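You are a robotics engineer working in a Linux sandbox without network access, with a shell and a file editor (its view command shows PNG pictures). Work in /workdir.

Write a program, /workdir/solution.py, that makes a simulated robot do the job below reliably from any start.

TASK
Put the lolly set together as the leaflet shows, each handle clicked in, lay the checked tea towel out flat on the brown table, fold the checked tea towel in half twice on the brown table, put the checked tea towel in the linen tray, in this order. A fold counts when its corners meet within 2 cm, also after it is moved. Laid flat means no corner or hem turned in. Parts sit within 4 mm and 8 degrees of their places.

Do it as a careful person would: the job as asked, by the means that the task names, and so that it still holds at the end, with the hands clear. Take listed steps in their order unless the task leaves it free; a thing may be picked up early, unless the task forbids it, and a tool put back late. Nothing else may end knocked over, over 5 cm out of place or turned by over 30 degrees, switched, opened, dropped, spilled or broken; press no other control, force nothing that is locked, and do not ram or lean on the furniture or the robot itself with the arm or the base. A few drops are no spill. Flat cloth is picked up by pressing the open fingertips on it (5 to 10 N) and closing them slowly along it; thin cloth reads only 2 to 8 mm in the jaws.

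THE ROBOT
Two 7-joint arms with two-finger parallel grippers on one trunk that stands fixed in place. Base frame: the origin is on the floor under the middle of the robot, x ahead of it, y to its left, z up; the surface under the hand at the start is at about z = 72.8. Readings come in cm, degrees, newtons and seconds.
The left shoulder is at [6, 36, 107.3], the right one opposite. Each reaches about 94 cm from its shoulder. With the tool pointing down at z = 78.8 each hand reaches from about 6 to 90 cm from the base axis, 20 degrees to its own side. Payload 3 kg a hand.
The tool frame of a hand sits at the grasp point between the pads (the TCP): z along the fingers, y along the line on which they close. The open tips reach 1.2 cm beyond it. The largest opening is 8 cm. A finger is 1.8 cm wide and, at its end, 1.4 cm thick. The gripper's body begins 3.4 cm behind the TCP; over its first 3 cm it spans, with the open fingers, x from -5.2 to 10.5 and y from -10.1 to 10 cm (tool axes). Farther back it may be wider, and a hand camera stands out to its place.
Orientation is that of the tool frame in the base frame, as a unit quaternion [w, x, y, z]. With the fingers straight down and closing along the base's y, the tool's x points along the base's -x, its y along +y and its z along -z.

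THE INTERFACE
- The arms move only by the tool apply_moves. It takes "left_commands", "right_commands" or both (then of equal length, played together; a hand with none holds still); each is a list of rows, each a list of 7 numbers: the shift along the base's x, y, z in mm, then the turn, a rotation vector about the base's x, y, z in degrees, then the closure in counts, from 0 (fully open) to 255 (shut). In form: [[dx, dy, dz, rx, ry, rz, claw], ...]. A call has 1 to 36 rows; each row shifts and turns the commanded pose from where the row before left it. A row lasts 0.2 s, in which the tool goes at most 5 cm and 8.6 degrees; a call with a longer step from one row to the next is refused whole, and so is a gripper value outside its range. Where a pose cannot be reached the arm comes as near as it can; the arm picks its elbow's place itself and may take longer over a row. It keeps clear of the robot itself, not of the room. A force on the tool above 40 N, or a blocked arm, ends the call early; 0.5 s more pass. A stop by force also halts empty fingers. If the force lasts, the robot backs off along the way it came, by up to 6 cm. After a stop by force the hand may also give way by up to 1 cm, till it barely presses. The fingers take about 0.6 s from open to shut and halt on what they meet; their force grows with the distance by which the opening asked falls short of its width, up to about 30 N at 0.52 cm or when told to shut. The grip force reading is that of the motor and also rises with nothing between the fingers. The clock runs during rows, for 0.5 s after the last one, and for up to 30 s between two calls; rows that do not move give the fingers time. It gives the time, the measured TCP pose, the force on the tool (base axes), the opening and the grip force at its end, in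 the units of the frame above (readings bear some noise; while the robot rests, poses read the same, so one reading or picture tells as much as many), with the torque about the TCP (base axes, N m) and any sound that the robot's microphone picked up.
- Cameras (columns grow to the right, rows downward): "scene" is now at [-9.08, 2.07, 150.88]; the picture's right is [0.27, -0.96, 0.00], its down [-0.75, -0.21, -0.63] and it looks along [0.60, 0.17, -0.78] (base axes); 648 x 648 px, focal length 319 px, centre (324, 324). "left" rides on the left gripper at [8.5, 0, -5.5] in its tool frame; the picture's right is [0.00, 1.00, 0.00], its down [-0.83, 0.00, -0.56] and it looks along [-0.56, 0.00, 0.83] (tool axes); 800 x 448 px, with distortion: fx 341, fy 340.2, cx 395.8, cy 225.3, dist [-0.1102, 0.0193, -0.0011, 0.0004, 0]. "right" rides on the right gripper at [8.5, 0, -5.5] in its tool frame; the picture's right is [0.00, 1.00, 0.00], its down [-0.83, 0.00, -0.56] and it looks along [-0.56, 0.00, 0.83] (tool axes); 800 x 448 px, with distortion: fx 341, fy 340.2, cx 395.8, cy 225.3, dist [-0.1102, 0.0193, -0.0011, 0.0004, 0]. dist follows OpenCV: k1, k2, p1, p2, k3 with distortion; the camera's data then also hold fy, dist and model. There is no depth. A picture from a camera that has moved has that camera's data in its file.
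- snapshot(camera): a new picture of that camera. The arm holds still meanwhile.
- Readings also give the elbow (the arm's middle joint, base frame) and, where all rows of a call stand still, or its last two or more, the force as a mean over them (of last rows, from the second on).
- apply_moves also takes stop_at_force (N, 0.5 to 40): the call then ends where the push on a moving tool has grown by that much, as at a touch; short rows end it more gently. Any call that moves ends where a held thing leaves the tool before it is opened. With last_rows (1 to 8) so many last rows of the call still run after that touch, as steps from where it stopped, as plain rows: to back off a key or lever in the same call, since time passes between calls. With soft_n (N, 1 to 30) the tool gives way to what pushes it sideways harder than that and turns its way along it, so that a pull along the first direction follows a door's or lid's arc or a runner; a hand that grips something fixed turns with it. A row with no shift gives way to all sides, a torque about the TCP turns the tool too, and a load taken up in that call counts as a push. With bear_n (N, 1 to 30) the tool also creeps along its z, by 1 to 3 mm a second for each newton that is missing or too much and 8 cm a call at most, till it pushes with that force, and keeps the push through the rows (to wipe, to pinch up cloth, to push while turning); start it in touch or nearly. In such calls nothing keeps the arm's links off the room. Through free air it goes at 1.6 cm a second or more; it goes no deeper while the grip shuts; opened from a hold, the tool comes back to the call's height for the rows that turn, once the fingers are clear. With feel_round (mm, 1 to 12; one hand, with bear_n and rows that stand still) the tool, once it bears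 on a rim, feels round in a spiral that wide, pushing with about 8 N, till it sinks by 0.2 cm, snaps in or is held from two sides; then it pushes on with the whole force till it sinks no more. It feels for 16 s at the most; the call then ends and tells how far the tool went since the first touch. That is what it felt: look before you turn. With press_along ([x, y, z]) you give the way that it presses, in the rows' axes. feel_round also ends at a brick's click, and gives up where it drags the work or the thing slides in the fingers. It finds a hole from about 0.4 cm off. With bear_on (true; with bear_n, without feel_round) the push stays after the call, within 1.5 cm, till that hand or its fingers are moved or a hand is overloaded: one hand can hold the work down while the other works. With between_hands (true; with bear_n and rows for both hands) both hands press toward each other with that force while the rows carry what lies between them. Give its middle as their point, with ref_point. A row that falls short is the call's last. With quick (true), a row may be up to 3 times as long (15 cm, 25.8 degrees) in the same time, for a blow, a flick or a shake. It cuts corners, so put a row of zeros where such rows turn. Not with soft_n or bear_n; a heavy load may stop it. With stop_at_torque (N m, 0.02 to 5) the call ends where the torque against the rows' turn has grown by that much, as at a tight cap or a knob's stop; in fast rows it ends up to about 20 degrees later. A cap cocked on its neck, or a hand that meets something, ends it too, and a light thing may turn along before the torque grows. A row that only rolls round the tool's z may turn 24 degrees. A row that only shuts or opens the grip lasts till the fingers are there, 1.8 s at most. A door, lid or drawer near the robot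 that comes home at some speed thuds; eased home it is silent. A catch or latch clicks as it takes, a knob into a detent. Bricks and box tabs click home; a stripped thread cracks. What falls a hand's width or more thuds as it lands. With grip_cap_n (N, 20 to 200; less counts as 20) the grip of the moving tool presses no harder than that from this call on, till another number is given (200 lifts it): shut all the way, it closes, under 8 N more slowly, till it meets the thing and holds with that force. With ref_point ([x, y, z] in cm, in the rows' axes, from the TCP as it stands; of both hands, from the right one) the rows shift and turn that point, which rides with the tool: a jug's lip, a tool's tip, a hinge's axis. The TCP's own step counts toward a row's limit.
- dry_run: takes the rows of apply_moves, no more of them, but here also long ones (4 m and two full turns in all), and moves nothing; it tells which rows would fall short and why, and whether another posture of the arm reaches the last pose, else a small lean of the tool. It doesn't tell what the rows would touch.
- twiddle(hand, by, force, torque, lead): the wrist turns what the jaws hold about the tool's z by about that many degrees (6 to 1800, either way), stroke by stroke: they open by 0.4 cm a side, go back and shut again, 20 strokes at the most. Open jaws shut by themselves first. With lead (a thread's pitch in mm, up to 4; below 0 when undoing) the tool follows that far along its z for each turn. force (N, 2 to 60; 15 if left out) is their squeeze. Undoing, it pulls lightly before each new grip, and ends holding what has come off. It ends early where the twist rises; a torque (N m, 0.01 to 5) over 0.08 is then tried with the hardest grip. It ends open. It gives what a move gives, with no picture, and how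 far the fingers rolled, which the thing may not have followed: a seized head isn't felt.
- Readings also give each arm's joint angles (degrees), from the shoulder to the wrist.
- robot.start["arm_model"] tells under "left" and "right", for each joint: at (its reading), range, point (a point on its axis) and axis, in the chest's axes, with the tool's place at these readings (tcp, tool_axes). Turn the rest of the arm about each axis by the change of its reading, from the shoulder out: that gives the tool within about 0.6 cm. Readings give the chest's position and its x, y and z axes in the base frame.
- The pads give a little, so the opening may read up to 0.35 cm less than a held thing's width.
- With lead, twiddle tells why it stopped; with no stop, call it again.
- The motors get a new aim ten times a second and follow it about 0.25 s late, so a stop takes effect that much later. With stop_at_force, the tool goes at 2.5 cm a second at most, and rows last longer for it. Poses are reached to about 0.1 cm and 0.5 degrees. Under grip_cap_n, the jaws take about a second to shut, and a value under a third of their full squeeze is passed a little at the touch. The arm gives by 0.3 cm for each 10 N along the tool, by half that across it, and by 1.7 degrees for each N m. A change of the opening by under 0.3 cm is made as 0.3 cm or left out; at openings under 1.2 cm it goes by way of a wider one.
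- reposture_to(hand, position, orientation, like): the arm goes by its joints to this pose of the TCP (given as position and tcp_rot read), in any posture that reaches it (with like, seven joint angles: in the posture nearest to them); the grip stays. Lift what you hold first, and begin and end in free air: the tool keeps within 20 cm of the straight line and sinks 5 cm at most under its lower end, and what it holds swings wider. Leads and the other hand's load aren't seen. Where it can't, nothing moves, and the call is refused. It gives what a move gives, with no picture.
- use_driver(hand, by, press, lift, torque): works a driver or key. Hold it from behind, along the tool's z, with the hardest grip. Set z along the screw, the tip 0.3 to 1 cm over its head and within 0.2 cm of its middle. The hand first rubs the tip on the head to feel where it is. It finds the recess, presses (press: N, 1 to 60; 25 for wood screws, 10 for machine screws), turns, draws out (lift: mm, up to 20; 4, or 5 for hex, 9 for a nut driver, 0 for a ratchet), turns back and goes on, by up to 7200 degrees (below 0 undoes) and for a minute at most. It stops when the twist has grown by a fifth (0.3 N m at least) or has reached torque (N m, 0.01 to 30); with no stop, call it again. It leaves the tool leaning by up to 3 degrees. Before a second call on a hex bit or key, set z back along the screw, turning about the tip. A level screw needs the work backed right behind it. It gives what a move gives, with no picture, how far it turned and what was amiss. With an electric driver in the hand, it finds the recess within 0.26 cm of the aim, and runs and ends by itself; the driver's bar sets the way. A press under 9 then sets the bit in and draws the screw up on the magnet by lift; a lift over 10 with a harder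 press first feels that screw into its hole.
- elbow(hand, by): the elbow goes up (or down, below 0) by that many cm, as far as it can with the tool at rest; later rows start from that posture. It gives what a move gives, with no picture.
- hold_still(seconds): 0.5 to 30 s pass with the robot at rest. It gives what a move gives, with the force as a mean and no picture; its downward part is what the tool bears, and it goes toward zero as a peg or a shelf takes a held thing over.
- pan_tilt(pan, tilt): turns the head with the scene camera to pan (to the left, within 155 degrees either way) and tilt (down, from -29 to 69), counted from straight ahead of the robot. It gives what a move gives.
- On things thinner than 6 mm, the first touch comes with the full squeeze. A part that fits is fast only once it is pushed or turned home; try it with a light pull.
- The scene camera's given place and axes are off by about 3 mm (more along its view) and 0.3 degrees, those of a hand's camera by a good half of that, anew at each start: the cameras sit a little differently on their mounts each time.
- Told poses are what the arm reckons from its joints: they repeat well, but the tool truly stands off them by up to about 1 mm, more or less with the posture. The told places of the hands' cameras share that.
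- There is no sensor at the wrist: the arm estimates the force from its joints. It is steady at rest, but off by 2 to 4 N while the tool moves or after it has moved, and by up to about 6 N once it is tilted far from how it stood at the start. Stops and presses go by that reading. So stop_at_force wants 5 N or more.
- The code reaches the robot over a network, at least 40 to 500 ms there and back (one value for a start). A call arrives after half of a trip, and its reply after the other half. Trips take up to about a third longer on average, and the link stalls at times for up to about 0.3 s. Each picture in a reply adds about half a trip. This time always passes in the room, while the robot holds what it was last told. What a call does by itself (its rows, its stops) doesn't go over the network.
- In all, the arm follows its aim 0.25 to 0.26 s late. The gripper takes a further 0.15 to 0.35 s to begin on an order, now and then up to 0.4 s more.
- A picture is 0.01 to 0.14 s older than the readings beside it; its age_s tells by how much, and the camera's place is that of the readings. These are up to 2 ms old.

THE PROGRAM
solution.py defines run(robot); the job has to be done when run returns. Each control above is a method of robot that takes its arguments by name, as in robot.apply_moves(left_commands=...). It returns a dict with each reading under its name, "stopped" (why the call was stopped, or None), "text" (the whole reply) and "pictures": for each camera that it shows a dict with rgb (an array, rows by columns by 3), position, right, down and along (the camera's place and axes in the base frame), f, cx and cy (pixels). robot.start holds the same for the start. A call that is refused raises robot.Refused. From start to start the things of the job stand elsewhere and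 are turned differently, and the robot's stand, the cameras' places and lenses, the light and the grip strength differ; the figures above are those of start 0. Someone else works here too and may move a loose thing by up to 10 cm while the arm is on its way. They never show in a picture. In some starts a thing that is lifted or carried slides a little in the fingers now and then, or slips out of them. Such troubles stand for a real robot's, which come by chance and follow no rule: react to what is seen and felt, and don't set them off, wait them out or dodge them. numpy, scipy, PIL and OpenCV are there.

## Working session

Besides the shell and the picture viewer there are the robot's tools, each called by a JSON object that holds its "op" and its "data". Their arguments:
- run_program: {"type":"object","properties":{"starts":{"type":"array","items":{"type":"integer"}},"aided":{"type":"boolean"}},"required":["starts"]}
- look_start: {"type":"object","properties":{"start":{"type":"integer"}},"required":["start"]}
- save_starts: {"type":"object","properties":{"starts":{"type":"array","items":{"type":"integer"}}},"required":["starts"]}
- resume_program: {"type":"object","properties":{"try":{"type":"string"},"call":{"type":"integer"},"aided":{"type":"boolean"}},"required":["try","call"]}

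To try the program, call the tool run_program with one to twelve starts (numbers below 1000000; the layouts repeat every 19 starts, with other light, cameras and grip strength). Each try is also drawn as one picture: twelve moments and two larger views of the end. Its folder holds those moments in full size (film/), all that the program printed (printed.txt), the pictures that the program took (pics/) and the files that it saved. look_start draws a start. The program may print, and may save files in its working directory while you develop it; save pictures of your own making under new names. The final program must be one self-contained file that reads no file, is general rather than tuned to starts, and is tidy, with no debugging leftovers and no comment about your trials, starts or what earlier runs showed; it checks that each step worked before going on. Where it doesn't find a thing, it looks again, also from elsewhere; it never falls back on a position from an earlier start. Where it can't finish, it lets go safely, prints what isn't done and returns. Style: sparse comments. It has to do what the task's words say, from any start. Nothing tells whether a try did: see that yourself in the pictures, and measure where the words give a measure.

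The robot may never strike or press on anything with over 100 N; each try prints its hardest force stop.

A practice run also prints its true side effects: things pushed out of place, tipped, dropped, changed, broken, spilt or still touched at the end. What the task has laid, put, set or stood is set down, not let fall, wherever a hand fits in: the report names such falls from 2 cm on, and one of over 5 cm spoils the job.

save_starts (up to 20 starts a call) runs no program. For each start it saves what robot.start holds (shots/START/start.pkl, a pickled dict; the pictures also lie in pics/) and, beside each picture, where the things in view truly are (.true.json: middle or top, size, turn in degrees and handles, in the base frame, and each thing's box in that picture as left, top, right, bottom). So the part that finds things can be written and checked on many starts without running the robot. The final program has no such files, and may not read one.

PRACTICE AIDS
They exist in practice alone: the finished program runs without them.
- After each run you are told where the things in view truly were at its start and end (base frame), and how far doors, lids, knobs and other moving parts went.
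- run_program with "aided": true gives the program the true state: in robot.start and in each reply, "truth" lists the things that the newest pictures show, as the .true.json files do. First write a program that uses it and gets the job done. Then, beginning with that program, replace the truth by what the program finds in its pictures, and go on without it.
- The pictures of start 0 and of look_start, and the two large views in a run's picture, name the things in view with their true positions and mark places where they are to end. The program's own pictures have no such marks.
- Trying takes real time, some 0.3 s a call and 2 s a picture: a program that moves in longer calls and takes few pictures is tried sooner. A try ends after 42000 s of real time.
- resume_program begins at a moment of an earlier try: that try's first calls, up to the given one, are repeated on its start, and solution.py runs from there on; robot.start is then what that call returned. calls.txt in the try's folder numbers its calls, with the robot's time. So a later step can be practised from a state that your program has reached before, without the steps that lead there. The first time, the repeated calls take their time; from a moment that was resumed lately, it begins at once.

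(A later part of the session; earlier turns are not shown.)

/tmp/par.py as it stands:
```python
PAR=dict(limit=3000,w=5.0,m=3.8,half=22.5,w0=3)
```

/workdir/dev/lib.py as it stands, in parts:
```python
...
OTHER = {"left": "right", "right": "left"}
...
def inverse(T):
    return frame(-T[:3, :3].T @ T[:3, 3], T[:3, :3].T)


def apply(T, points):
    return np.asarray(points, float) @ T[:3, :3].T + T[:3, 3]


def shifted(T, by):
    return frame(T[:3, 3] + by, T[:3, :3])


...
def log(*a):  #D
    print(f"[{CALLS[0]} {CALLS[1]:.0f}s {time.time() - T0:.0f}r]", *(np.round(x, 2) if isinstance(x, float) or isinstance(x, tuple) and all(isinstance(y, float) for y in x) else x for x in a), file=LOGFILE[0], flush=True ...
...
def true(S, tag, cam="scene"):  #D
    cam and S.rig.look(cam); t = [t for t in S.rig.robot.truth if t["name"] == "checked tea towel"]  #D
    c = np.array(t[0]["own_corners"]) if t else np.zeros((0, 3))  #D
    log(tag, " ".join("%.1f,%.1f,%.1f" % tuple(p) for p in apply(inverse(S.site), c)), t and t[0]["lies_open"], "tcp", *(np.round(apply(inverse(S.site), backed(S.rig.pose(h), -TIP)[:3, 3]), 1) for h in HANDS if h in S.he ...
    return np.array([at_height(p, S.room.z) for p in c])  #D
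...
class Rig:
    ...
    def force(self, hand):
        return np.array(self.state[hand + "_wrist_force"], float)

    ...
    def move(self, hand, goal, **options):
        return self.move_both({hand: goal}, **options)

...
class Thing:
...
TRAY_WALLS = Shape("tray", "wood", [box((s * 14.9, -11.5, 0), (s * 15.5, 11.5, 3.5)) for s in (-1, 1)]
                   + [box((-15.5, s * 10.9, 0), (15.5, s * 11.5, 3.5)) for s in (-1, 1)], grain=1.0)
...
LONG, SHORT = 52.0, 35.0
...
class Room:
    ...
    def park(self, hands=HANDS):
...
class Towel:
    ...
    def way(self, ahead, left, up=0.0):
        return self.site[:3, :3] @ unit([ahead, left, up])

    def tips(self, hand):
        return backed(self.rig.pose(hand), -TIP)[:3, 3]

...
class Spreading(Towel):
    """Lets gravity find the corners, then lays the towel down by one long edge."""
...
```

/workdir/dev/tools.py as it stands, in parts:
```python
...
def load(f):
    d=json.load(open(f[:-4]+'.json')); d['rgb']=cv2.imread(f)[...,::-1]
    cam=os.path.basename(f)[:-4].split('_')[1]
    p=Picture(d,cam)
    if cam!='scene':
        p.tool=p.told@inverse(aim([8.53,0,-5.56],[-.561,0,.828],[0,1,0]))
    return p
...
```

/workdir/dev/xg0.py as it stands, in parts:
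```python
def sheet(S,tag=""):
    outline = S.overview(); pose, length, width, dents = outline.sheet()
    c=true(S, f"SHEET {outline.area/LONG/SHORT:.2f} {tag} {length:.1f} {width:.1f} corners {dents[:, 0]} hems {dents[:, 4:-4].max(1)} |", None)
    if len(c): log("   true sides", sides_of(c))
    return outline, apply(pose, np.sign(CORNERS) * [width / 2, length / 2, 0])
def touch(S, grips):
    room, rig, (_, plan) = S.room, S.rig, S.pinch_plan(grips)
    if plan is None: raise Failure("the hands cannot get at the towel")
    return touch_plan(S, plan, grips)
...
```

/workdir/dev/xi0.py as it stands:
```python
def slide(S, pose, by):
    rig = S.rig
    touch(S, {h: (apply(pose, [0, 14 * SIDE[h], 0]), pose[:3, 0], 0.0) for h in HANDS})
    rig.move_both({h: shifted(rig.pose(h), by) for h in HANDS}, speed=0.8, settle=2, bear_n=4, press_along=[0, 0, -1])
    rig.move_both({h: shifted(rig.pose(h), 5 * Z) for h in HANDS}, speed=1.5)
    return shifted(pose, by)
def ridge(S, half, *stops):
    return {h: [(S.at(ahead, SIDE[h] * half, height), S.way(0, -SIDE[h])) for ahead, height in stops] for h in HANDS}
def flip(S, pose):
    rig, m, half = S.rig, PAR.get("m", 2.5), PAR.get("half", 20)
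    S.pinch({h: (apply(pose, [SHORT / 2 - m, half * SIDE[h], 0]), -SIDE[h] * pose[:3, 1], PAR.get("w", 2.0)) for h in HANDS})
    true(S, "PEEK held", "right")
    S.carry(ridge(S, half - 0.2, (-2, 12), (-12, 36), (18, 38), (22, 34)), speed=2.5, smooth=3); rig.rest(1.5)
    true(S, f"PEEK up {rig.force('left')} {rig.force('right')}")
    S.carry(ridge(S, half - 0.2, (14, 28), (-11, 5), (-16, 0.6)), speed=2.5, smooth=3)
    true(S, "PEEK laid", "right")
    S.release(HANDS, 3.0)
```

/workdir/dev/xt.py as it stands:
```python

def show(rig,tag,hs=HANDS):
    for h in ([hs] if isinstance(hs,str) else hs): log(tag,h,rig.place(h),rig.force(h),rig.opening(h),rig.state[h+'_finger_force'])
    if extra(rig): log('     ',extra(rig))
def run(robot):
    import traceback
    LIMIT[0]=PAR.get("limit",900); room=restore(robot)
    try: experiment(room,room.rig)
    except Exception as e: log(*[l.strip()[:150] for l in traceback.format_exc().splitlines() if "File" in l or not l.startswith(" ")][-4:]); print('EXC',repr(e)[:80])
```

```bash
cd /workdir; ls runs | tail -30; python3 - <<'E'
import json,glob
f=sorted(glob.glob('shots/*/pics/*.true.json'))
for x in f[:60]:
    d=json.load(open(x))
    L=d if isinstance(d,list) else d.get('things',d)
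    for t in L:
        if 'towel' in t['name']:
            print(x,t); break
    else: continue
    break
E
grep -h "SHEET" runs/086_start{3,5,13,15,22,24,12,14}/log.txt | cut -c1-260 | head -50
```

```text
082_start12
082_start13
082_start16
082_start5
082_start8
082_start9
083_start13
084_start13
085_start13
086_start10
086_start12
086_start13
086_start14
086_start15
086_start16
086_start22
086_start24
086_start3
086_start4
086_start5
086_start9
087_start13
088_start3
089_start13
090_start13
091_start13
092_start13
093_start13
094_start13
095_start13
shots/12/pics/000_left.true.json {'name': 'checked tea towel', 'centre': [65.9, -8.3, 75.2], 'corners': [[69.7, -19.7, 76.4], [78.0, 3.6, 74.6], [56.8, -0.9, 74.3], [55.5, -18.1, 74.4]], 'top_z': 80.7, 'own_corners': [[58.9, -14.6, 73.2], [69.7, -19.7, 76.4], [72.1, 2.3, 73.2], [63.0, -4.1, 77.9]], 'lies_open': 0.24, 'box': [170, 13, 440, 212]}
[311 684s 710r] SHEET 0.22 28.8 19.9 corners [1.33 4.91 8.09 5.07] hems [2.58 6.16 6.34 3.77] at [-4.59  6.02] 44 | -12.7,1.8,0.9 -5.9,-6.5,-0.0 6.9,13.2,-0.0 -11.6,12.0,2.6 0.21 tcp
[385 895s 1260r] SHEET 0.95 50.8 35.4 corners [2.1  2.79 1.6  0.61] hems [1.74 1.42 0.32 0.43] at [-3.13  0.67] 2 | -20.7,-24.0,0.8 12.2,-21.4,-0.0 10.1,23.1,-0.0 -21.5,25.2,0.8 0.94 tcp
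[468 1089s 1553r] SHEET 0.93 50.9 35.6 corners [3.49 2.54 0.67 1.06] hems [2.   0.77 0.68 3.49] at [-3.2  0.7] 0 | -20.9,-24.5,-0.0 11.9,-21.8,-0.0 11.5,26.1,-0.0 -20.4,25.6,-0.0 0.92 tcp
[501 1171s 1721r] SHEET 0.94 51.2 35.3 corners [2.32 1.41 0.94 1.74] hems [1.53 1.44 0.84 1.98] at [-3.43  1.61] 2 | -20.2,-24.0,1.1 13.6,-23.0,-0.0 11.4,27.6,-0.0 -21.5,25.0,0.3 0.94 tcp
[535 1251s 1876r] SHEET 0.93 51.2 35.0 corners [2.18 1.72 0.73 1.84] hems [1.21 1.5  0.93 1.57] at [-3.5   1.26] 2 | -20.3,-24.4,1.0 12.6,-21.6,-0.0 11.5,27.1,-0.0 -21.6,24.6,-0.0 0.93 tcp
[640 1510s 2414r] SHEET 0.95 51.4 35.5 corners [0.84 2.45 0.65 1.33] hems [2.19 2.26 0.39 1.  ] at [-3.11  0.05] 3 | -20.1,-26.0,0.3 13.0,-24.9,-0.0 13.2,26.4,-0.0 -21.3,24.2,0.9 0.94 tcp
[673 1585s 2601r] SHEET 0.90 51.6 34.4 corners [3.83 1.69 0.2  2.46] hems [2.43 1.62 0.92 2.25] at [-3.17  0.94] 1 | -20.2,-25.3,0.1 12.7,-22.8,-0.0 7.8,26.0,-0.0 -19.6,24.5,-0.0 0.89 tcp
[706 1668s 2793r] SHEET 0.88 51.6 33.1 corners [2.02 1.96 0.46 2.63] hems [1.37 1.4  1.13 1.86] at [-4.47  1.56] 2 | -19.9,-25.0,0.1 9.5,-23.4,-0.0 7.6,27.8,-0.0 -20.0,25.1,-0.0 0.87 tcp
[739 1750s 2980r] SHEET 0.85 52.0 32.9 corners [2.32 1.15 0.47 3.37] hems [1.5  0.88 2.98 2.28] at [-5.67  2.52] 3 | -20.4,-24.4,-0.0 9.4,-22.3,-0.0 5.5,28.8,-0.0 -21.5,24.6,-0.0 0.84 tcp
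[788 1903s 3440r] SHEET 0.50 62.1 27.6 corners [ 1.95  1.37 15.78 21.55] hems [ 1.57 14.13 18.43 18.98] at [-12.6   -8.24] 31 | 14.0,-28.6,0.9 -19.8,-23.5,1.5 -19.8,23.6,0.6 -7.4,-6.4,-0.0 0.5 tcp
[811 1968s 3574r] SHEET 0.19 25.3 18.0 corners [1.89 4.14 6.08 5.61] hems [2.39 4.64 4.41 4.26] at [ 6.48 -7.04] 3 | 5.0,4.5,0.9 -1.1,-11.1,-0.0 1.7,-9.1,2.3 0.9,-12.3,3.5 0.17 tcp
[900 2218s 4326r] SHEET 0.88 51.5 35.1 corners [1.15 2.83 1.76 4.23] hems [2.75 3.02 2.51 2.87] at [-3.04  0.29] 3 | 15.5,25.0,-0.0 -19.0,21.4,-0.0 -20.7,-23.3,1.8 9.9,-26.1,0.9 0.88 tcp
[362 748s 804r] SHEET 0.26 31.1 21.1 corners [2.08 4.36 5.86 2.67] hems [2.97 4.1  5.33 2.26] at [-3.49  2.5 ] 35 | -12.7,-2.1,-0.1 -4.0,-11.7,0.5 6.6,10.5,-0.1 -7.6,15.0,0.1 0.25 tcp
[471 1042s 1559r] SHEET 0.76 47.8 34.3 corners [0.59 7.71 0.91 0.56] hems [3.04 6.85 3.64 0.86] at [-3.35 -0.35] 1 | 13.6,23.4,1.1 -19.5,23.8,-0.1 -20.0,-22.7,2.3 7.3,-12.3,0.0 0.76 tcp
[503 1108s 1721r] SHEET 0.76 49.3 34.6 corners [2.13 8.02 0.55 0.63] hems [3.44 7.11 2.57 1.86] at [-4.16 -0.56] 2 | 11.8,23.0,1.1 -21.9,23.2,-0.1 -19.4,-25.3,2.6 5.6,-12.6,0.0 0.76 tcp
[535 1177s 1861r] SHEET 0.78 49.5 35.0 corners [2.44 7.33 0.69 0.63] hems [3.11 6.19 2.32 2.15] at [-3.55 -0.66] 2 | 12.8,22.5,1.1 -21.4,23.2,-0.1 -19.6,-25.3,2.9 6.9,-13.9,0.0 0.78 tcp
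[567 1248s 2017r] SHEET 0.77 49.4 34.3 corners [1.65 7.74 0.67 0.69] hems [3.12 6.59 3.13 1.47] at [-3.69 -0.89] 0 | 12.9,22.7,1.1 -20.5,23.4,-0.1 -20.1,-25.2,2.7 7.5,-13.3,0.0 0.78 tcp
[678 1547s 2917r] SHEET 0.90 51.7 33.5 corners [0.65 2.24 2.41 1.07] hems [1.54 1.91 0.51 1.33] at [-3.47  0.64] 1 | -18.5,-22.9,2.4 10.5,-24.5,-0.1 10.4,27.1,0.0 -20.6,25.4,0.7 0.89 tcp
[711 1615s 3105r] SHEET 0.92 52.0 34.4 corners [0.36 1.75 2.42 1.9 ] hems [1.07 1.97 1.58 1.79] at [-4.26 -0.26] 3 | -19.9,-24.1,1.9 8.8,-26.6,-0.1 11.6,24.7,0.7 -20.2,24.8,1.1 0.91 tcp
[744 1684s 3296r] SHEET 0.95 51.5 35.5 corners [0.72 3.29 2.72 0.96] hems [2.15 3.   0.6  0.81] at [-2.8  -1.16] 1 | -20.2,-23.9,1.7 11.7,-26.8,-0.1 15.2,24.7,-0.1 -20.0,24.0,1.5 0.94 tcp
[775 1754s 3456r] SHEET 0.94 51.4 35.4 corners [0.9  3.5  2.82 1.64] hems [2.14 2.98 1.02 1.22] at [-3.15 -0.88] 1 | -20.7,-23.7,1.7 11.5,-26.5,-0.1 14.3,25.0,-0.1 -20.3,23.1,2.0 0.93 tcp
[835 1925s 3926r] SHEET 0.18 22.9 19.5 corners [3.52 5.75 3.64 0.47] hems [4.42 4.18 2.85 3.  ] at [ 0.85 -6.59] 7 | 5.1,-6.2,2.9 5.3,-3.8,2.6 8.9,2.9,1.1 -3.4,3.7,-0.1 0.18 tcp
[935 2176s 4642r] SHEET 0.94 51.9 34.7 corners [2.93 1.01 1.43 2.12] hems [1.71 0.66 1.04 1.84] at [-3.54  0.27] 0 | 13.2,-25.5,-0.1 -20.3,-24.8,2.0 -20.0,24.3,2.2 9.0,25.4,-0.1 0.93 tcp
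[969 2254s 4803r] SHEET 0.93 51.1 34.8 corners [2.32 1.17 1.25 1.37] hems [1.66 1.11 0.8  1.99] at [-4.19  0.02] 1 | 11.7,-25.7,-0.1 -21.6,-24.0,0.9 -20.6,24.5,2.1 12.1,25.8,-0.1 0.93 tcp
[307 640s 843r] SHEET 0.27 33.6 20.7 corners [3.65 6.1  7.55 4.92] hems [3.   5.64 6.32 3.2 ] at [7.17 6.83] 44 | -3.3,1.0,-0.0 3.5,-7.9,1.2 17.1,14.6,-0.0 2.6,16.8,0.1 0.26 tcp
[348 753s 1182r] SHEET 0.20 27.4 19.3 corners [3.75 1.72 7.91 5.25] hems [2.47 6.14 7.21 3.29] at [  6.57 -16.37] 25 | -3.3,-19.3,-0.0 13.4,-22.9,1.1 -3.0,-6.1,-0.0 2.8,-5.6,0.4 0.21 tcp
[421 949s 1760r] SHEET 0.94 51.7 35.5 corners [1.38 0.95 0.81 3.4 ] hems [1.36 0.95 3.17 2.18] at [-1.06  2.88] 5 | -16.8,-24.3,-0.0 17.1,-21.4,1.0 12.6,29.1,0.6 -17.8,23.0,1.2 0.94 tcp
[453 1021s 1920r] SHEET 0.86 50.3 34.3 corners [6.5  1.28 0.17 2.92] hems [4.27 1.25 2.75 3.24] at [-0.99  2.16] 3 | -17.3,-24.4,-0.0 15.6,-22.1,1.0 7.4,27.2,0.4 -17.2,22.9,0.8 0.86 tcp
[486 1096s 2079r] SHEET 0.90 51.6 34.2 corners [1.66 1.21 0.22 3.24] hems [1.23 1.12 2.38 2.93] at [-1.08  2.85] 3 | -17.3,-24.5,-0.0 15.6,-22.0,1.0 12.6,28.7,0.5 -17.8,22.1,0.5 0.9 tcp
[518 1172s 2241r] SHEET 0.90 51.6 34.5 corners [1.37 1.24 0.45 3.22] hems [1.18 1.24 2.97 2.52] at [-1.32  2.9 ] 4 | -17.3,-24.5,-0.0 15.7,-21.6,1.0 12.4,29.0,0.5 -17.7,22.3,1.1 0.9 tcp
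[606 1415s 2937r] SHEET 0.93 51.6 34.7 corners [1.07 1.37 0.31 3.53] hems [1.2  1.35 1.31 1.73] at [-0.92  1.65] 4 | -17.2,-25.8,0.4 16.0,-22.9,1.2 13.6,27.9,-0.0 -17.9,20.5,1.5 0.93 tcp
[640 1492s 3123r] SHEET 0.90 52.0 34.3 corners [2.04 1.34 0.29 3.68] hems [1.53 1.29 2.87 2.58] at [-2.    2.72] 6 | -17.2,-25.6,-0.0 15.8,-21.1,1.2 10.5,29.4,-0.0 -18.3,21.4,-0.0 0.9 tcp
[672 1563s 3296r] SHEET 0.91 51.0 34.5 corners [1.25 0.67 0.24 3.49] hems [1.45 1.02 3.05 2.8 ] at [-1.76  2.94] 4 | -17.9,-24.3,-0.0 15.8,-21.4,1.1 12.5,28.9,-0.0 -17.4,21.1,-0.0 0.89 tcp
[704 1631s 3466r] SHEET 0.92 51.5 34.6 corners [1.52 0.94 0.25 3.54] hems [0.89 0.9  2.75 2.9 ] at [-1.45  2.88] 3 | -17.8,-24.5,-0.0 15.9,-21.8,1.1 12.6,28.9,-0.0 -17.6,21.6,0.8 0.91 tcp
[861 2058s 4703r] SHEET 0.84 49.5 34.4 corners [3.37 1.81 1.67 4.28] hems [1.59 1.35 0.95 4.58] at [0.17 0.84] 1 | -14.2,-22.8,-0.0 15.6,-23.7,1.1 11.1,25.5,-0.0 -18.0,20.3,1.3 0.83 tcp
[889 2130s 4852r] SHEET 0.87 51.2 34.6 corners [0.76 3.51 2.41 4.24] hems [2.4  3.09 0.86 4.8 ] at [-0.6   2.19] 0 | -15.9,-21.9,0.4 12.5,-23.6,1.0 16.0,27.2,-0.0 -16.8,23.4,0.2 0.86 tcp
[340 783s 919r] SHEET 0.35 34.2 24.6 corners [3.1  5.73 6.38 3.7 ] hems [4.61 4.64 4.21 2.41] at [7.05 8.91] 7 | -2.1,-0.4,0.1 10.6,-5.0,3.2 11.0,20.1,0.1 -4.1,22.5,0.1 0.29 tcp
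[412 986s 1456r] SHEET 0.93 51.6 35.9 corners [3.57 1.39 0.76 3.14] hems [2.27 1.01 3.16 1.72] at [-3.06  1.41] 1 | -20.7,-24.6,1.2 14.1,-23.3,0.1 6.9,26.3,0.1 -19.8,23.5,0.5 0.9 tcp
[443 1067s 1646r] SHEET 0.86 48.9 35.7 corners [2.51 0.94 0.43 2.53] hems [1.87 0.6  3.44 2.57] at [-3.63  3.36] 3 | -20.7,-22.1,0.5 14.3,-19.9,0.1 4.9,24.4,0.1 -21.0,25.1,0.1 0.83 tcp
[477 1144s 1803r] SHEET 0.90 51.1 34.4 corners [3.06 0.48 0.18 1.73] hems [1.82 0.8  2.63 1.22] at [-3.35  1.38] 1 | -20.7,-25.0,0.4 11.4,-23.6,0.1 6.2,26.4,0.1 -21.0,22.4,0.1 0.86 tcp
[511 1226s 1978r] SHEET 0.97 52.6 35.2 corners [1.32 1.02 1.19 2.45] hems [1.11 1.31 0.66 1.89] at [-3.05  1.  ] 1 | -20.7,-25.5,0.7 11.3,-24.8,0.1 12.0,26.8,0.1 -21.1,23.6,1.5 0.92 tcp
[579 1423s 2472r] SHEET 0.96 52.0 36.0 corners [0.66 3.38 2.52 3.12] hems [1.55 2.1  0.7  1.9 ] at [-2.32  0.7 ] 1 | -20.6,-23.0,0.1 9.5,-23.7,0.1 13.1,26.2,1.0 -19.3,22.6,2.2 0.92 tcp
[611 1503s 2693r] SHEET 0.97 52.3 36.2 corners [1.95 1.15 0.95 4.41] hems [1.8  0.4  2.92 3.06] at [-4.08  3.03] 4 | -20.9,-23.8,0.7 14.1,-22.1,0.1 9.1,29.3,0.9 -20.2,25.8,0.9 0.93 tcp
[644 1577s 2853r] SHEET 0.93 50.6 35.4 corners [3.26 1.08 0.59 2.67] hems [1.91 0.58 1.83 1.53] at [-3.39  1.6 ] 2 | -20.1,-24.8,0.7 12.6,-22.7,0.1 5.5,26.8,0.1 -19.6,25.3,0.1 0.89 tcp
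[679 1666s 3058r] SHEET 0.93 51.0 35.3 corners [3.   1.   0.53 3.1 ] hems [1.75 0.46 2.18 1.33] at [-3.48  1.97] 2 | -20.1,-24.8,0.7 12.3,-22.6,0.1 6.3,27.3,0.2 -19.6,25.4,0.1 0.89 tcp
[750 1869s 3647r] SHEET 0.96 52.3 35.7 corners [0.48 3.67 1.52 2.78] hems [2.   1.71 1.03 1.99] at [-2.88  0.4 ] 1 | -20.9,-24.9,0.1 9.2,-24.9,0.1 12.7,25.9,1.0 -20.7,23.4,2.2 0.91 tcp
[784 1941s 3809r] SHEET 0.96 52.1 35.8 corners [1.16 1.88 0.82 3.01] hems [1.51 1.01 0.98 2.69] at [-2.98  1.29] 2 | -20.4,-24.9,0.1 11.6,-24.1,0.1 11.4,27.0,1.0 -21.6,23.5,1.5 0.93 tcp
[817 2015s 3988r] SHEET 0.95 52.2 35.5 corners [1.78 1.59 0.44 3.55] hems [1.47 0.67 1.39 3.09] at [-2.94  1.69] 1 | -20.5,-24.7,0.1 10.8,-23.8,0.1 11.1,27.1,1.0 -21.2,23.0,1.5 0.91 tcp
[313 725s 833r] SHEET 0.23 29.3 20.1 corners [1.36 5.03 8.08 5.32] hems [2.77 6.24 6.31 4.03] at [-6.87  5.48] 40 | -14.7,-0.3,0.7 -7.4,-8.1,0.0 4.1,12.3,0.0 -14.2,10.0,2.5 0.21 tcp
[429 1075s 1765r] SHEET 0.26 42.1 16.0 corners [1.89 8.48 0.44 5.4 ] hems [6.52 7.2  3.4  4.16] at [ 1.96 -9.34] 10 | 0.0,-32.9,0.0 3.4,-12.3,0.0 5.0,-1.8,3.3 5.4,10.7,0.0 0.26 tcp
```

```bash
cd /workdir; grep -h "FOLD1\|FOLD2" runs/0[678]*/log.txt | cut -c1-220 | tail -12; cat runs/095_start13/log.txt | cut -c1-200 | head -50; cat dev/bx.sh dev/pk.sh dev/ll.sh
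```

```text
[33 1081s 179r] FOLD1 17.7,18.1,0.2 -14.2,2.5,0.1 -14.4,1.7,0.2 17.7,17.5,-0.0 03:0.6(-0.1,-0.6,-0.2) 12:0.8(-0.3,-0.8,0.1) [6.03, 6.03]
[49 1127s 221r] FOLD1 17.7,18.1,0.2 -14.2,2.5,0.1 -14.4,1.7,0.2 17.7,17.5,-0.0 03:0.6(-0.1,-0.6,-0.2) 12:0.8(-0.3,-0.8,0.1) [3.2, 6.03]
[65 1176s 414r] FOLD2 -5.2,11.9,-0.0 -6.9,11.8,-0.0 -10.8,9.5,0.3 -6.7,11.3,-0.0 max 6.1 [2.81, 2.78]
[55 1234s 223r] FOLD2 5.6,14.7,-0.0 4.0,14.5,-0.0 6.0,14.3,0.3 4.8,13.8,0.3 max 2.0 [1.59, 1.61]
[60 1248s 210r] FOLD2 2.0,12.7,-0.0 2.6,13.0,0.5 2.2,12.6,0.7 1.8,12.1,0.2 max 1.3 [1.59, 1.59]
[71 1265s 274r] FOLD2 -1.1,12.9,-0.0 -1.8,12.0,0.6 -2.3,11.6,0.7 -1.3,12.3,0.1 max 1.9 [0.0, 0.0]
[71 1263s 290r] FOLD2 -1.8,12.9,-0.7 -1.6,12.9,0.3 -2.0,12.5,0.4 -2.4,12.0,-0.0 max 1.3 [0.0, 0.0]
[5 953s 4r] SHEET 0.94  51.6 35.4 corners [1.38 0.94 0.78 3.34] hems [1.32 0.96 3.15 2.12] | -16.8,-24.3,-0.0 17.1,-21.4,1.0 12.6,29.1,0.6 -17.8,23.0,1.2 0.94 tcp
[5 953s 4r]    true sides [34.01 50.76 31.03 47.28]
[11 968s 20r] touch left 0.05 [1.1 0.8 0.9] lean 0 right 0.16 [-1.   1.4  0.9] lean 0
[15 977s 29r]   elbow left [ 0.87 -9.7   1.7 ] [ 0.34 -4.86  0.4 ] [0.07 0.14]
[22 998s 67r] pinch left right w [5. 5.] touch [0.11 0.21] lean [(0, 0), (0, 0)] [0.26, 0.29]
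[23 998s 68r] PEEK held -19.5,-25.1,-0.0 11.4,-21.6,1.0 7.1,28.9,-0.0 -21.0,22.9,1.2 0.91 tcp [ 5.8 26.4  0.7] [  9.5 -18.4   0.6]
[27 1010s 97r] PEEK up [ 2.6 -1.2  0.9] [-2.5  0.4  0.6] 23.8,-25.8,4.6 23.6,-25.4,34.8 23.3,24.6,32.8 22.0,22.1,5.1 0.11 tcp [22.  22.3 34.1] [ 22.  -22.3  34.9]
[29 1016s 113r] PEEK laid 14.0,-26.3,0.9 -14.5,-25.7,1.1 -14.4,24.5,-0.0 13.3,23.5,-0.0 0.87 tcp [-16.1  22.3   0.6] [-16.1 -22.3   0.7]
[34 1025s 124r] SHEET 0.90  51.6 32.9 corners [1.68 0.35 0.92 1.16] hems [0.7  0.43 1.12 1.11] | 14.0,-26.3,0.9 -16.1,-24.9,2.1 -14.8,24.6,1.5 13.3,23.5,-0.0 0.88 tcp
[34 1025s 124r]    true sides [30.15 49.45 28.06 49.85]
[36 1029s 126r] PEEK before 14.0,-26.3,0.9 -16.1,-24.9,2.1 -14.8,24.6,1.5 13.3,23.5,-0.0 0.88 tcp
[40 1037s 136r] touch left 0.12 [ 0.6 -1.4  2.9] lean 0
[41 1047s 160r] splay left None [ 3.2 -2.7  8.4] 0.06
[43 1049s 163r] PEEK after 14.1,-25.3,0.9 -16.0,-25.0,2.1 -16.9,24.6,1.1 11.5,24.2,-0.0 0.89 tcp
[45 1051s 165r] PEEK before 14.1,-25.3,0.9 -16.0,-25.0,2.1 -16.9,24.6,1.1 11.5,24.2,-0.0 0.89 tcp
[49 1060s 174r] touch left 0.11 [ 1.  -1.7  1.3] lean 0
[50 1063s 183r] splay left None [3.2 0.1 7.8] 0.05
[52 1065s 186r] PEEK after 13.9,-24.3,0.9 -16.0,-25.4,2.1 -18.4,24.5,1.2 9.8,24.5,-0.0 0.89 tcp
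[55 1074s 191r] PEEK before 13.9,-24.3,0.9 -16.0,-25.4,2.1 -18.4,24.5,1.2 9.8,24.5,-0.0 0.89 tcp
[57 1077s 192r]   elbow right [-7.22  7.27  1.77] [-3.94  3.83  0.46] [0.17 0.28]
[60 1083s 200r] touch right 0.23 [-1.6 -0.1  3. ] lean 0
[61 1087s 211r] splay right None [-0.3  1.   8. ] 0.16
[63 1088s 214r] PEEK after 12.5,-23.9,0.9 -17.2,-25.3,2.0 -18.8,24.8,1.2 9.4,24.2,-0.0 0.88 tcp
[65 1090s 216r] PEEK before 12.5,-23.9,0.9 -17.2,-25.3,2.0 -18.8,24.8,1.2 9.4,24.2,-0.0 0.88 tcp
[65 1090s 216r] File "solution.py", line 2739, in experiment File "solution.py", line 2690, in splay File "solution.py", line 2677, in touch <run_path>.Failure: the hands cannot get at the towel
#!/bin/bash
# bx.sh xfile "params"
cd /workdir/dev; echo "PAR=dict($2)" > /tmp/par.py; ./build.sh /tmp/ctx.py /tmp/par.py dev/xt.py dev/$1.py >/dev/null
#!/bin/bash
# pk.sh cols size [sel] [box] [pattern]
cd /workdir/dev; python3 v4.py ${1:-5} ${2:-320} "${5:-PEEK|SHEET}" $(ls ../runs | tail -1):$3:${4:-160,60,480,360}
#!/bin/bash
# ll.sh n [pattern]: logs of the last n tries
cd /workdir; date +%T; for r in $(ls runs | tail -$1); do echo "== $r"; grep -E "${2:-.}" runs/$r/log.txt | grep -v "stops so far" | cut -c1-${3:-200}; done
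```

```bash
cd /workdir/dev; cat xt.py; cat > xj1.py <<'E'
def skim(S, hand, start, way, length, lift=0.08, width=0.0):
    rig = S.rig
    touch(S, {hand: (start, way, width)})
    tool = shifted(rig.pose(hand), lift * Z)
    st = rig.move(hand, [tool, tool, shifted(tool, length / 2 * way)], speed=0.7, settle=0)
    true(S, f"PEEK mid {st} {rig.force(hand)} {S.tips(hand)[2] - S.room.z:.2f}", hand)
    st = rig.move(hand, shifted(tool, length * way), speed=0.7, settle=1)
    rig.move(hand, shifted(tool, length * way + 6 * Z), speed=1.5)
    true(S, f"PEEK after {st}", hand)
def experiment(room,rig):
    S=Spreading(room); room.tray=Thing(TRAY_WALLS,room.tray.pose)
    outline, corners = sheet(S); pose = outline.sheet()[0]
    pose = slide(S, pose, (S.edge - 4 + SHORT / 2 - apply(inverse(S.site), pose[:3, 3])[0]) * S.way(1, 0))
    flip(S, pose)
    outline, corners = sheet(S); pose = outline.sheet()[0]
    for left, lift in ((22, 0.1), (-22, 0.2), (12, 0.1), (-12, 0.2), (0, 0.1)):
        hand = "left" if left > 0 else "right"; room.park([OTHER[hand]]); inward = pose[:3, 0]
        try: skim(S, hand, apply(pose, [-SHORT / 2 + 9, left, 0]), -inward, 14, lift)
        except Failure as t: log(t)
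    sheet(S)
E
cat xg0.py xi0.py xj1.py > xj.py; ./bx.sh xj "limit=3000,w=5.0,m=3.8,half=22.5,w0=3"
```

```text
def show(rig,tag,hs=HANDS):
    for h in ([hs] if isinstance(hs,str) else hs): log(tag,h,rig.place(h),rig.force(h),rig.opening(h),rig.state[h+'_finger_force'])
    if extra(rig): log('     ',extra(rig))
def run(robot):
    import traceback
    LIMIT[0]=PAR.get("limit",900); room=restore(robot)
    try: experiment(room,room.rig)
    except Exception as e: log(*[l.strip()[:150] for l in traceback.format_exc().splitlines() if "File" in l or not l.startswith(" ")][-4:]); print('EXC',repr(e)[:80])
```

{"op": "resume_program", "data": {"try": "086_start13", "call": 421, "aided": true}}

```text
start 13: the program ran to its end; ended at 1155 s after 88 calls; force stops 0; side effects: none; picture: runs/096_start13/film.png
truly, at the start (base frame, cm): lolly stand middle [63.2, -24.7, 75.1], turned -84.0 degrees; filling funnel middle [46.2, -9.8, 75.7], turned -95.0 degrees; lolly mould middle [55.9, -9.8, 76.6], turned -90.0 degrees; lolly mould middle [51.9, -18.6, 76.6], turned -96.0 degrees; lolly mould middle [50.9, -37.4, 76.6], turned -78.0 degrees; lolly handle middle [54.1, 0.1, 74.6], turned 65.0 degrees; lolly handle middle [62.6, -42.0, 74.6], turned 114.0 degrees; lolly handle middle [68.7, -7.9, 74.6], turned 146.0 degrees; checked tea towel middle [65.1, 17.1, 75.1], its own corners [[56.9, 12.7, 73.1], [64.3, 4.2, 74.3], [75.3, 28.1, 73.1], [60.7, 28.8, 73.2]], 25% lying open; brown table top [74.2, 15.3, 73.0], turned -84.0 degrees; tray top [60.6, 60.0, 73.6], turned -95.0 degrees; drying block middle [75.0, -23.3, 74.5], turned -84.0 degrees; lolly set leaflet middle [95.6, -16.6, 86.2], turned -72.0 degrees
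truly, at the end (base frame, cm): lolly stand middle [62.9, -34.5, 75.1], turned -85.0 degrees; filling funnel middle [66.6, -34.2, 77.3], turned 117.0 degrees; lolly mould middle [60.8, -29.1, 77.4], turned 95.0 degrees; lolly mould middle [61.3, -34.6, 77.4], turned 95.0 degrees; lolly mould middle [61.8, -40.3, 77.4], turned 95.0 degrees; lolly handle middle [60.8, -29.1, 80.3], turned 95.0 degrees; lolly handle middle [61.8, -40.3, 80.3], turned -85.0 degrees; lolly handle middle [61.3, -34.6, 80.3], turned 95.0 degrees; checked tea towel middle [55.2, 10.6, 73.1], its own corners [[76.5, -11.9, 74.0], [41.8, -16.4, 73.1], [33.9, 31.9, 71.2], [66.0, 36.2, 73.1]], 98% lying open; brown table top [74.2, 15.3, 73.0], turned -84.0 degrees; tray top [60.6, 60.0, 73.6], turned -95.0 degrees
```

```bash
cd /workdir/dev; ./ll.sh 1 . 170 | tail -26; ./pk.sh 5 320 "" 0,0,800,448 "PEEK mid|PEEK after"
```

```text
[22 1000s 79r] pinch left right w [5. 5.] touch [0.09 0.19] lean [(0, 0), (0, 0)] [0.29, 0.26]
[23 1000s 80r] PEEK held -19.5,-25.1,-0.0 11.5,-21.6,1.0 7.0,29.0,-0.0 -21.1,22.9,1.2 0.91 tcp [ 5.8 26.4  0.6] [  9.6 -18.4   0.6]
[27 1012s 108r] PEEK up [ 1.8 -1.8  0.1] [-1.8 -0.2 -0.5] 23.7,-25.9,4.7 23.5,-25.4,34.8 23.2,24.6,32.7 21.8,22.3,5.0 0.11 tcp [21.9 22.3 34. ] [ 22.  -22.3  34.9]
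[29 1018s 125r] PEEK laid 14.0,-26.4,0.8 -14.6,-25.7,1.1 -14.3,24.6,0.1 12.0,22.9,-0.0 0.87 tcp [-16.1  22.3   0.7] [-16.  -22.3   0.6]
[34 1026s 134r] SHEET 0.90  51.5 32.9 corners [2.3  0.73 0.75 0.9 ] hems [0.93 0.57 1.01 0.73] | 14.0,-26.4,0.9 -16.1,-24.8,2.1 -14.3,24.6,1.0 12.0,22.9,-0.0 0.89 tcp
[34 1026s 134r]    true sides [30.14 49.42 26.42 49.41]
[38 1037s 144r] touch left 0.07 [ 1.1 -1.8  2.7] lean 0
[40 1040s 152r] PEEK mid None [ 2.4 -1.4  0.9] 0.17 14.1,-26.1,0.8 -16.1,-24.8,2.1 -19.2,22.7,2.4 10.6,23.2,-0.0 0.88 tcp
[43 1049s 167r] PEEK after None 14.2,-25.4,0.9 -16.0,-24.9,2.1 -24.8,22.0,-0.6 8.7,23.6,-0.0 0.89 tcp
[43 1049s 167r] travel ['left'] -inf []
[43 1049s 167r] PARK escape
[50 1073s 183r] touch right 0.16 [-2.3  1.3  2.2] lean 0
[52 1076s 190r] PEEK mid None [-1.3 -0.1  0.8] 0.31 14.2,-25.4,0.9 -21.0,-25.2,-0.0 -23.4,22.4,-2.3 8.7,23.6,-0.0 0.96 tcp
[55 1081s 197r] PEEK after None 14.2,-25.4,0.9 -21.0,-26.0,-0.0 -23.5,22.4,-2.3 8.7,23.6,-0.0 0.96 tcp
[60 1095s 210r] touch left 0.04 [ 1.3 -1.4  2.3] lean 0
[62 1099s 216r] PEEK mid None [ 2.  -1.8  1.1] 0.13 14.2,-25.4,0.9 -21.0,-26.0,-0.0 -23.6,22.5,-1.9 8.7,23.6,-0.0 0.97 tcp
[65 1104s 222r] PEEK after None 14.2,-25.4,0.9 -21.0,-26.0,-0.0 -23.7,22.6,-1.9 8.7,23.6,-0.0 0.97 tcp
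[70 1118s 233r] touch right 0.14 [-1.6  0.4  2.6] lean 0
[72 1122s 238r] PEEK mid None [0.4 1.5 1.9] 0.34 14.2,-25.4,0.9 -21.0,-26.1,-0.0 -23.7,22.6,-2.0 8.7,23.6,-0.0 0.97 tcp
[75 1127s 243r] PEEK after None 14.2,-25.4,0.9 -21.0,-26.1,-0.0 -23.7,22.6,-2.0 8.7,23.6,-0.0 0.97 tcp
[77 1134s 246r]   elbow right [-9.17  9.59  4.01] [-3.58  3.41  0.6 ] [0.11 0.55]
[80 1140s 254r] touch right 0.17 [-0.8 -0.6  0.8] lean 0
[82 1143s 260r] PEEK mid None [0.  0.  0.6] 0.23 14.2,-25.4,0.9 -21.0,-26.1,-0.0 -23.7,22.6,-1.9 8.7,23.6,-0.0 0.97 tcp
[85 1148s 265r] PEEK after None 14.1,-25.3,0.9 -20.9,-26.2,-0.0 -23.7,22.7,-1.9 8.7,23.6,-0.0 0.98 tcp
[88 1155s 268r] SHEET 0.93  51.3 35.0 corners [2.85 0.38 0.35 2.41] hems [1.54 0.41 1.51 1.45] | 14.1,-25.3,0.9 -20.9,-26.2,-0.0 -23.7,22.7,-1.9 8.7,23.6,-0.0 0.98 tcp
[88 1155s 268r]    true sides [34.99 48.94 32.39 49.23]
```

View /workdir/dev/a.png

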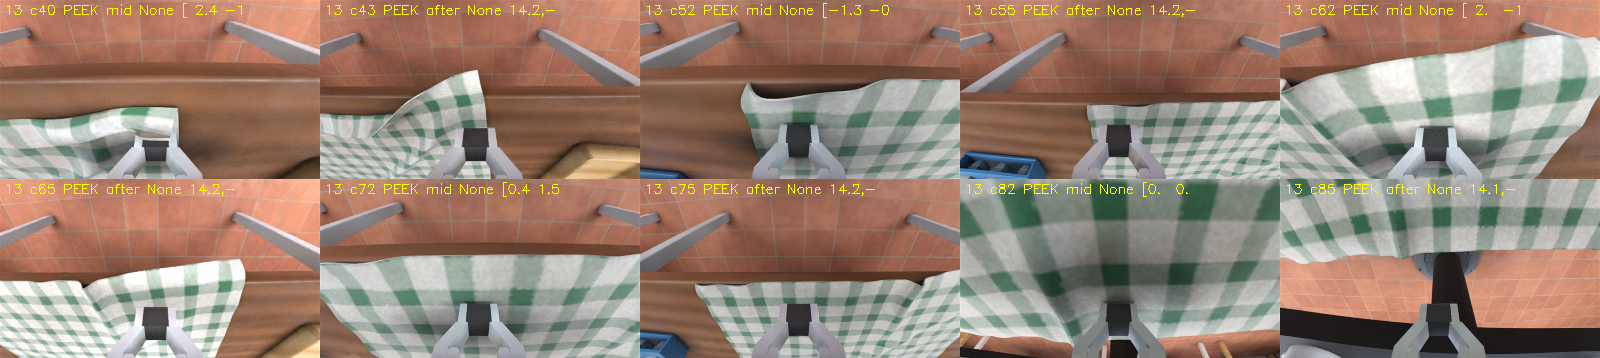

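```bash
cd /workdir/dev; cat v4.py v3.py; python3 v3.py 3 3 096_start13
```

```text
# v4.py cols size pattern run[:i,j].. : the last picture taken at or before each matching log line
from v3 import *
def numbered(r):
    calls=[l for l in open(rundir(r+'*')+'/calls.txt') if 'snapshot' in l]
    fs=sorted(glob.glob(rundir(r+'*')+'/pics/*.png'),key=lambda f:int(os.path.basename(f).split('_')[0])); fs=[f for f in fs if not os.path.basename(f).startswith('000')]
    ns=[int(l.split()[0]) for l in calls][-len(fs):]; kinds=[l.split()[-1] for l in open(rundir(r+'*')+'/calls.txt')]
    off=max([i for i in range(len(kinds)) if kinds[i:i+3]==['snapshot','snapshot','hold_still']],default=0) if os.path.exists(rundir(r+'*')+'/room0.pkl') else 0
    return {n-off:f for n,f in zip(ns,fs)}
if __name__=='__main__':
  ims=[]; W=int(sys.argv[2])
  for r in sys.argv[4:]:
    r,*sel=r.split(':'); room=load_room(r+'*'); num=numbered(r)
    L=[l for l in open(rundir(r+'*')+'/log.txt') if re.search(sys.argv[3],l)]
    if sel and sel[0]: L=L[slice(*map(int,sel[0].split('-')))] if '-' in sel[0][1:] else [L[int(i)] for i in sel[0].split(',') if int(i)<len(L)]
    for l in L:
        n=int(l[1:].split()[0]); p=load(num[max(k for k in num if k<=n)])
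        if p.camera=='scene':
            m=colour_map(p,'check')>.5; m=largest(morph(m,cv2.MORPH_CLOSE,5)); P=p.on_plane(np.argwhere(m)[:,::-1],np.array([0,0,room.z]),Z); c=(P.min(0)+P.max(0))/2
            im=top(p,c,64,48,k=W/64,z=room.z+.2,yaw=bearing(room.table.pose[:3,0])) if np.ptp(P,axis=0).max()<75 else around(p,c,260,195,W/260).im
        else:
            box=[int(v) for v in sel[1].split(',')] if len(sel)>1 else (100,0,597,448); im=View(p,box,W/box[2]).im
        cv2.putText(im,os.path.basename(rundir(r+'*'))[9:]+' c%d '%n+l.split('] ',1)[1][:22],(4,14),0,.45,(0,255,255)); ims.append(im)
  tile(ims,int(sys.argv[1]))
# v3.py run cols k [maxn]: rectified top views after each lay
from tools import *
import re
def top(p,c,w=72,h=56,k=8,z=None,yaw=0):
    u,v=np.meshgrid(np.arange(int(w*k)),np.arange(int(h*k)))
    L=np.stack([h/2-v/k,w/2-u/k,0*u],-1)@rot(Z,yaw).T
    P=L+[c[0],c[1],z]
    px=p.project(P).astype('f4')
    return cv2.remap(p.rgb[...,::-1].copy(),px[...,0],px[...,1],cv2.INTER_CUBIC)
if __name__=='__main__':
  ims=[]
  for r in sys.argv[3:]:
    r,*sel=r.split(':'); room=load_room(r+'*'); k=float(sys.argv[2])
    calls=[l for l in open(rundir(r+'*')+'/calls.txt') if 'snapshot' in l]
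    fs=sorted(glob.glob(rundir(r+'*')+'/pics/*.png'),key=lambda f:int(os.path.basename(f).split('_')[0])); fs=[f for f in fs if not os.path.basename(f).startswith('000')]
    num={int(re.findall(r'\d+',l)[0]):f for l,f in zip(calls,fs)}
    L=[l for l in open(rundir(r+'*')+'/log.txt') if 'SHEET' in l and float(l.split('SHEET')[1].split()[0])>.6]
    if sel: L=[L[int(i)] for i in sel[0].split(',') if int(i)<len(L)]
    for l in L:
        n=int(l[1:].split()[0]); p=load(num[n])
        m=colour_map(p,'check')>.5; m=largest(morph(m,cv2.MORPH_CLOSE,5)); P=p.on_plane(np.argwhere(m)[:,::-1],np.array([0,0,room.z]),Z); c=(P.min(0)+P.max(0))/2
        im=top(p,c,62,46,k=k,z=room.z+.2,yaw=bearing(room.table.pose[:3,0])); cv2.putText(im,r[4:]+' c%d '%n+os.path.basename(num[n])[:4],(4,14),0,.45,(0,255,255)); ims.append(im)
  tile(ims,int(sys.argv[1]))Traceback (most recent call last):
  File "/workdir/dev/v3.py", line 20, in <module>
    n=int(l[1:].split()[0]); p=load(num[n])
                                    ~~~^^^
KeyError: 5
```

View /workdir/dev/a.png

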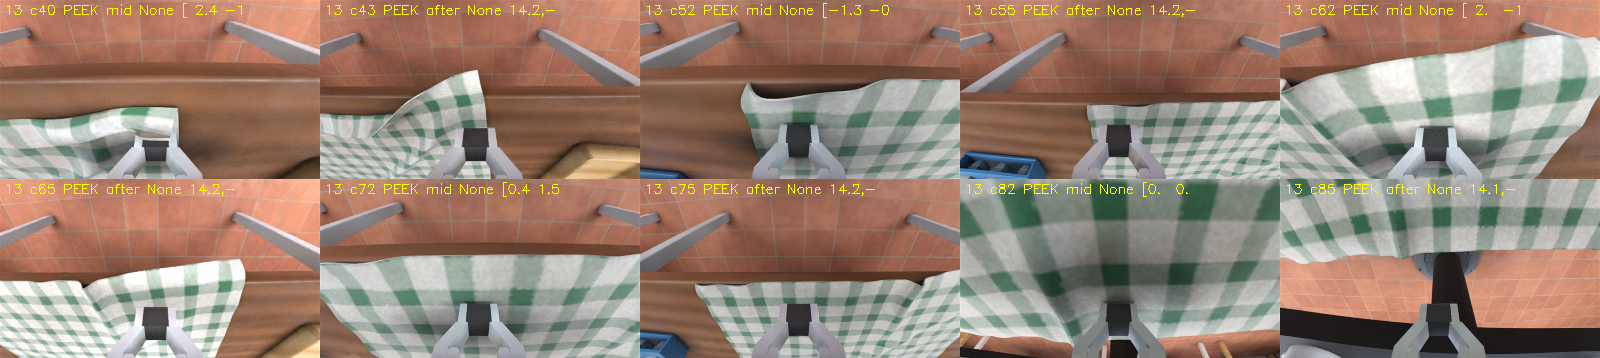

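```bash
cd /workdir/dev; ./pk.sh 3 520 "" 0,0,800,448 "SHEET"
```

```text
(no output)
```

View /workdir/dev/a.png

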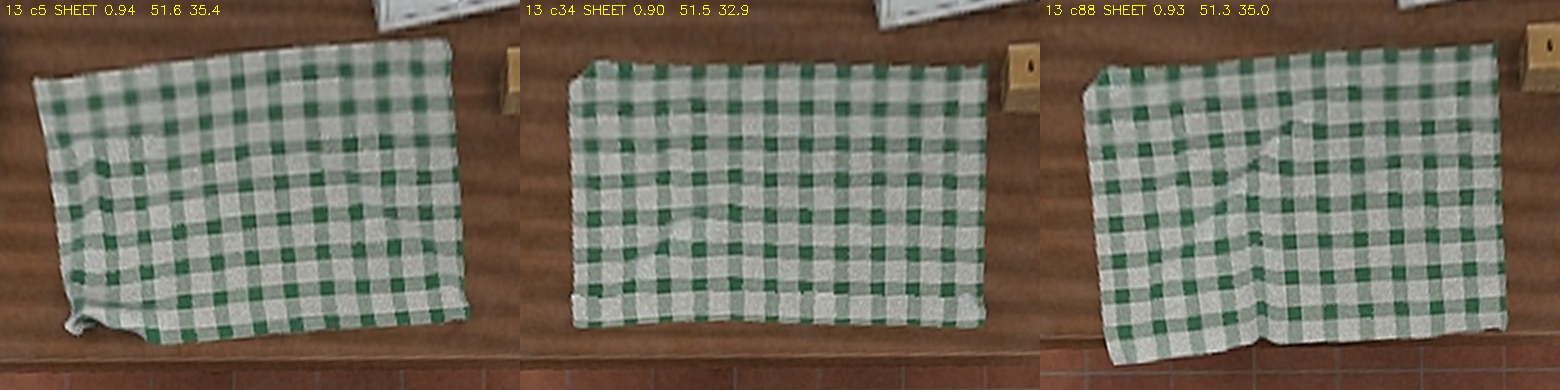

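```bash
cd /workdir/dev; grep -c flaps ../runs/086_*/log.txt; python3 v4.py 5 330 flaps 086_start22 086_start14 086_start12 086_start4 086_start3 086_start9; sed -n 1,80p tools.py
```

```text
../runs/086_start10/log.txt:0
../runs/086_start12/log.txt:8
../runs/086_start13/log.txt:4
../runs/086_start14/log.txt:10
../runs/086_start15/log.txt:3
../runs/086_start16/log.txt:0
../runs/086_start22/log.txt:9
../runs/086_start24/log.txt:4
../runs/086_start3/log.txt:4
../runs/086_start4/log.txt:6
../runs/086_start5/log.txt:3
../runs/086_start9/log.txt:5
from lib import *
import json,glob,pickle,time,sys,os
np.set_printoptions(precision=2,suppress=True,linewidth=220)
def load(f):
    d=json.load(open(f[:-4]+'.json')); d['rgb']=cv2.imread(f)[...,::-1]
    cam=os.path.basename(f)[:-4].split('_')[1]
    p=Picture(d,cam)
    if cam!='scene':
        p.tool=p.told@inverse(aim([8.53,0,-5.56],[-.561,0,.828],[0,1,0]))
    return p
class View:
    def __init__(s,pic,box=None,k=1):
        s.pic=pic; s.k=k; x,y,w,h=box or (0,0,pic.width,pic.height); s.o=np.array([x,y])
        M=np.array([[k,0,(-x+.5)*k-.5],[0,k,(-y+.5)*k-.5]],float)
        s.im=cv2.warpAffine(pic.rgb[...,::-1].copy(),M,(int(w*k),int(h*k)),flags=cv2.INTER_CUBIC)
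    def px(s,uv): return (np.asarray(uv)-s.o+.5)*s.k-.5
    def line(s,a,b,c=(0,255,0)):
        P=np.linspace(a,b,8)
        if (s.pic.depth(P)<1).any(): return
        cv2.polylines(s.im,[(s.px(s.pic.project(P))*16).astype('i4')],False,c,1,cv2.LINE_AA,4)
    def dots(s,uv,c=(0,255,0),r=1):
        for p in s.px(np.reshape(uv,(-1,2))): cv2.circle(s.im,tuple(int(v) for v in np.round(p)),r,c,-1)
    def box(s,T,lo,hi,c=(0,255,0)):
        C=np.array(list(itertools.product(*zip(lo,hi))),float)
        for i in range(8):
            for j in (1,2,4):
                if not i&j: s.line(apply(T,C[i]),apply(T,C[i|j]),c)
def around(pic,P,w,h,k):
    u,v=pic.project(P); return View(pic,(int(u-w/2),int(v-h/2),w,h),k)
def tile(ims,cols,out='/workdir/dev/a.png'):
    h=max(i.shape[0] for i in ims); w=max(i.shape[1] for i in ims)
    rows=-(-len(ims)//cols); M=np.zeros((rows*h,cols*w,3),'u1')
    for k,i in enumerate(ims): M[k//cols*h:k//cols*h+i.shape[0],k%cols*w:k%cols*w+i.shape[1]]=i if i.ndim==3 else i[...,None]
    cv2.imwrite(out,M)
def shot(s,cam):
    d=pickle.load(open(f'/workdir/shots/{s}/start.pkl','rb'))
    if cam=='scene': return Picture(d['pictures'][cam],cam)
    p=Picture(d['pictures'][cam],cam); p.tool=read_pose(d,cam); p.opening=d[cam+'_gripper_width']; return p
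def show_fit(v,thing,others=(),reach=3):
    p=v.pic
    l,px,n,c=match_outline(thing,p,reach,others)
    v.dots(px,(0,0,255)); v.dots(p.project(apply(thing.pose,thing.outline(p,2)[0])),(0,255,0),0)
    return v
def pic(d):
    p=Picture.__new__(Picture); p.__dict__.update(d); return p
def survey(run):
    d=pickle.load(open(f'/workdir/runs/{run}/survey.pkl','rb'))
    d['scene']=pic(d['scene']); d['views']=[pic(x) for x in d['views']]; d['cal']={h:[pic(x) for x in v] for h,v in d['cal'].items()}; return d
def outl(v,things,c=(0,255,0)):
    for t in things:
        if t is not None: v.dots(v.pic.project(apply(t.pose,t.outline(v.pic,1.5)[0])),c,0)
    return v
SH={s.name:s for s in (MOULD,HANDLE,FUNNEL,STAND,BLOCK,TRAY,LEAFLET,TABLE)}
def rundir(r): return sorted(glob.glob(f'/workdir/runs/{r}'))[-1]
def load_room(r,rig=None,which=-1):
    f=sorted(glob.glob(rundir(r)+'/room*.pkl'),key=lambda f:int(f.split('room')[-1][:-4]))[which]
    d=pickle.load(open(f,'rb')); room=Room(rig); t=lambda x:None if x is None else Thing(SH[x[0]],x[1])
    for k in ("table","tray","leaflet","stand","block"): setattr(room,k,t(d[k]))
    room.loose=[t(x) for x in d['loose']]; room.seated={k:t(x) for k,x in d['seated'].items()}; room.heap=d['heap']; room.d=d
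    return room
def run_pic(r,f,room,opening=1.5):
    if isinstance(f,int): f=glob.glob(rundir(r)+f'/pics/{f:03d}_*.png')[0]
    p=load(f); p.file=os.path.basename(f)
    if p.camera!='scene':
        p.tool=p.told@inverse(room.d['mounts'][p.camera]); p.pose=p.told@room.d['errors'][p.camera]; p.opening=opening
    return p
def survey_pics(r,room):
    fs=sorted(glob.glob(rundir(r)+'/pics/*.png')); k=max(i for i,f in enumerate(fs) if 'scene' in f)
    return run_pic(r,fs[k],room),[run_pic(r,f,room) for f in fs[k+1:]]
class Top:
    def __init__(s,room,k=2.0,loose=False):
        s.k=k; s.im=np.full((int(115*k),int(170*k),3),255,'u1')
        for t,c in [(room.table,(190,210,230)),(room.tray,(60,170,220)),(room.leaflet,(150,150,150)),(room.stand,(220,120,30)),(room.block,(40,110,170))]+[(t,(0,0,255)) for t in room.loose if loose]:
            if t: cv2.fillConvexPoly(s.im,cv2.convexHull(s.px(apply(t.pose,t.shape.corners))),c)
        for y in (36,-36): cv2.circle(s.im,tuple(map(int,s.px([[6,y]])[0])),int(80*k),(0,160,0),1)
    def px(s,P): P=np.asarray(P,float); return np.round(np.stack([(90-P[:,1])*s.k,(125-P[:,0])*s.k],1)).astype('i4')
    def poly(s,P,c,closed=True): cv2.polylines(s.im,[s.px(P)],closed,c,1)
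    def text(s,t): cv2.putText(s.im,str(t),(3,15),0,.5,(0,0,0)); return s.im
def notes(r,kind=None):
    f=open(rundir(r)+'/notes.pkl','rb'); out=[]
```

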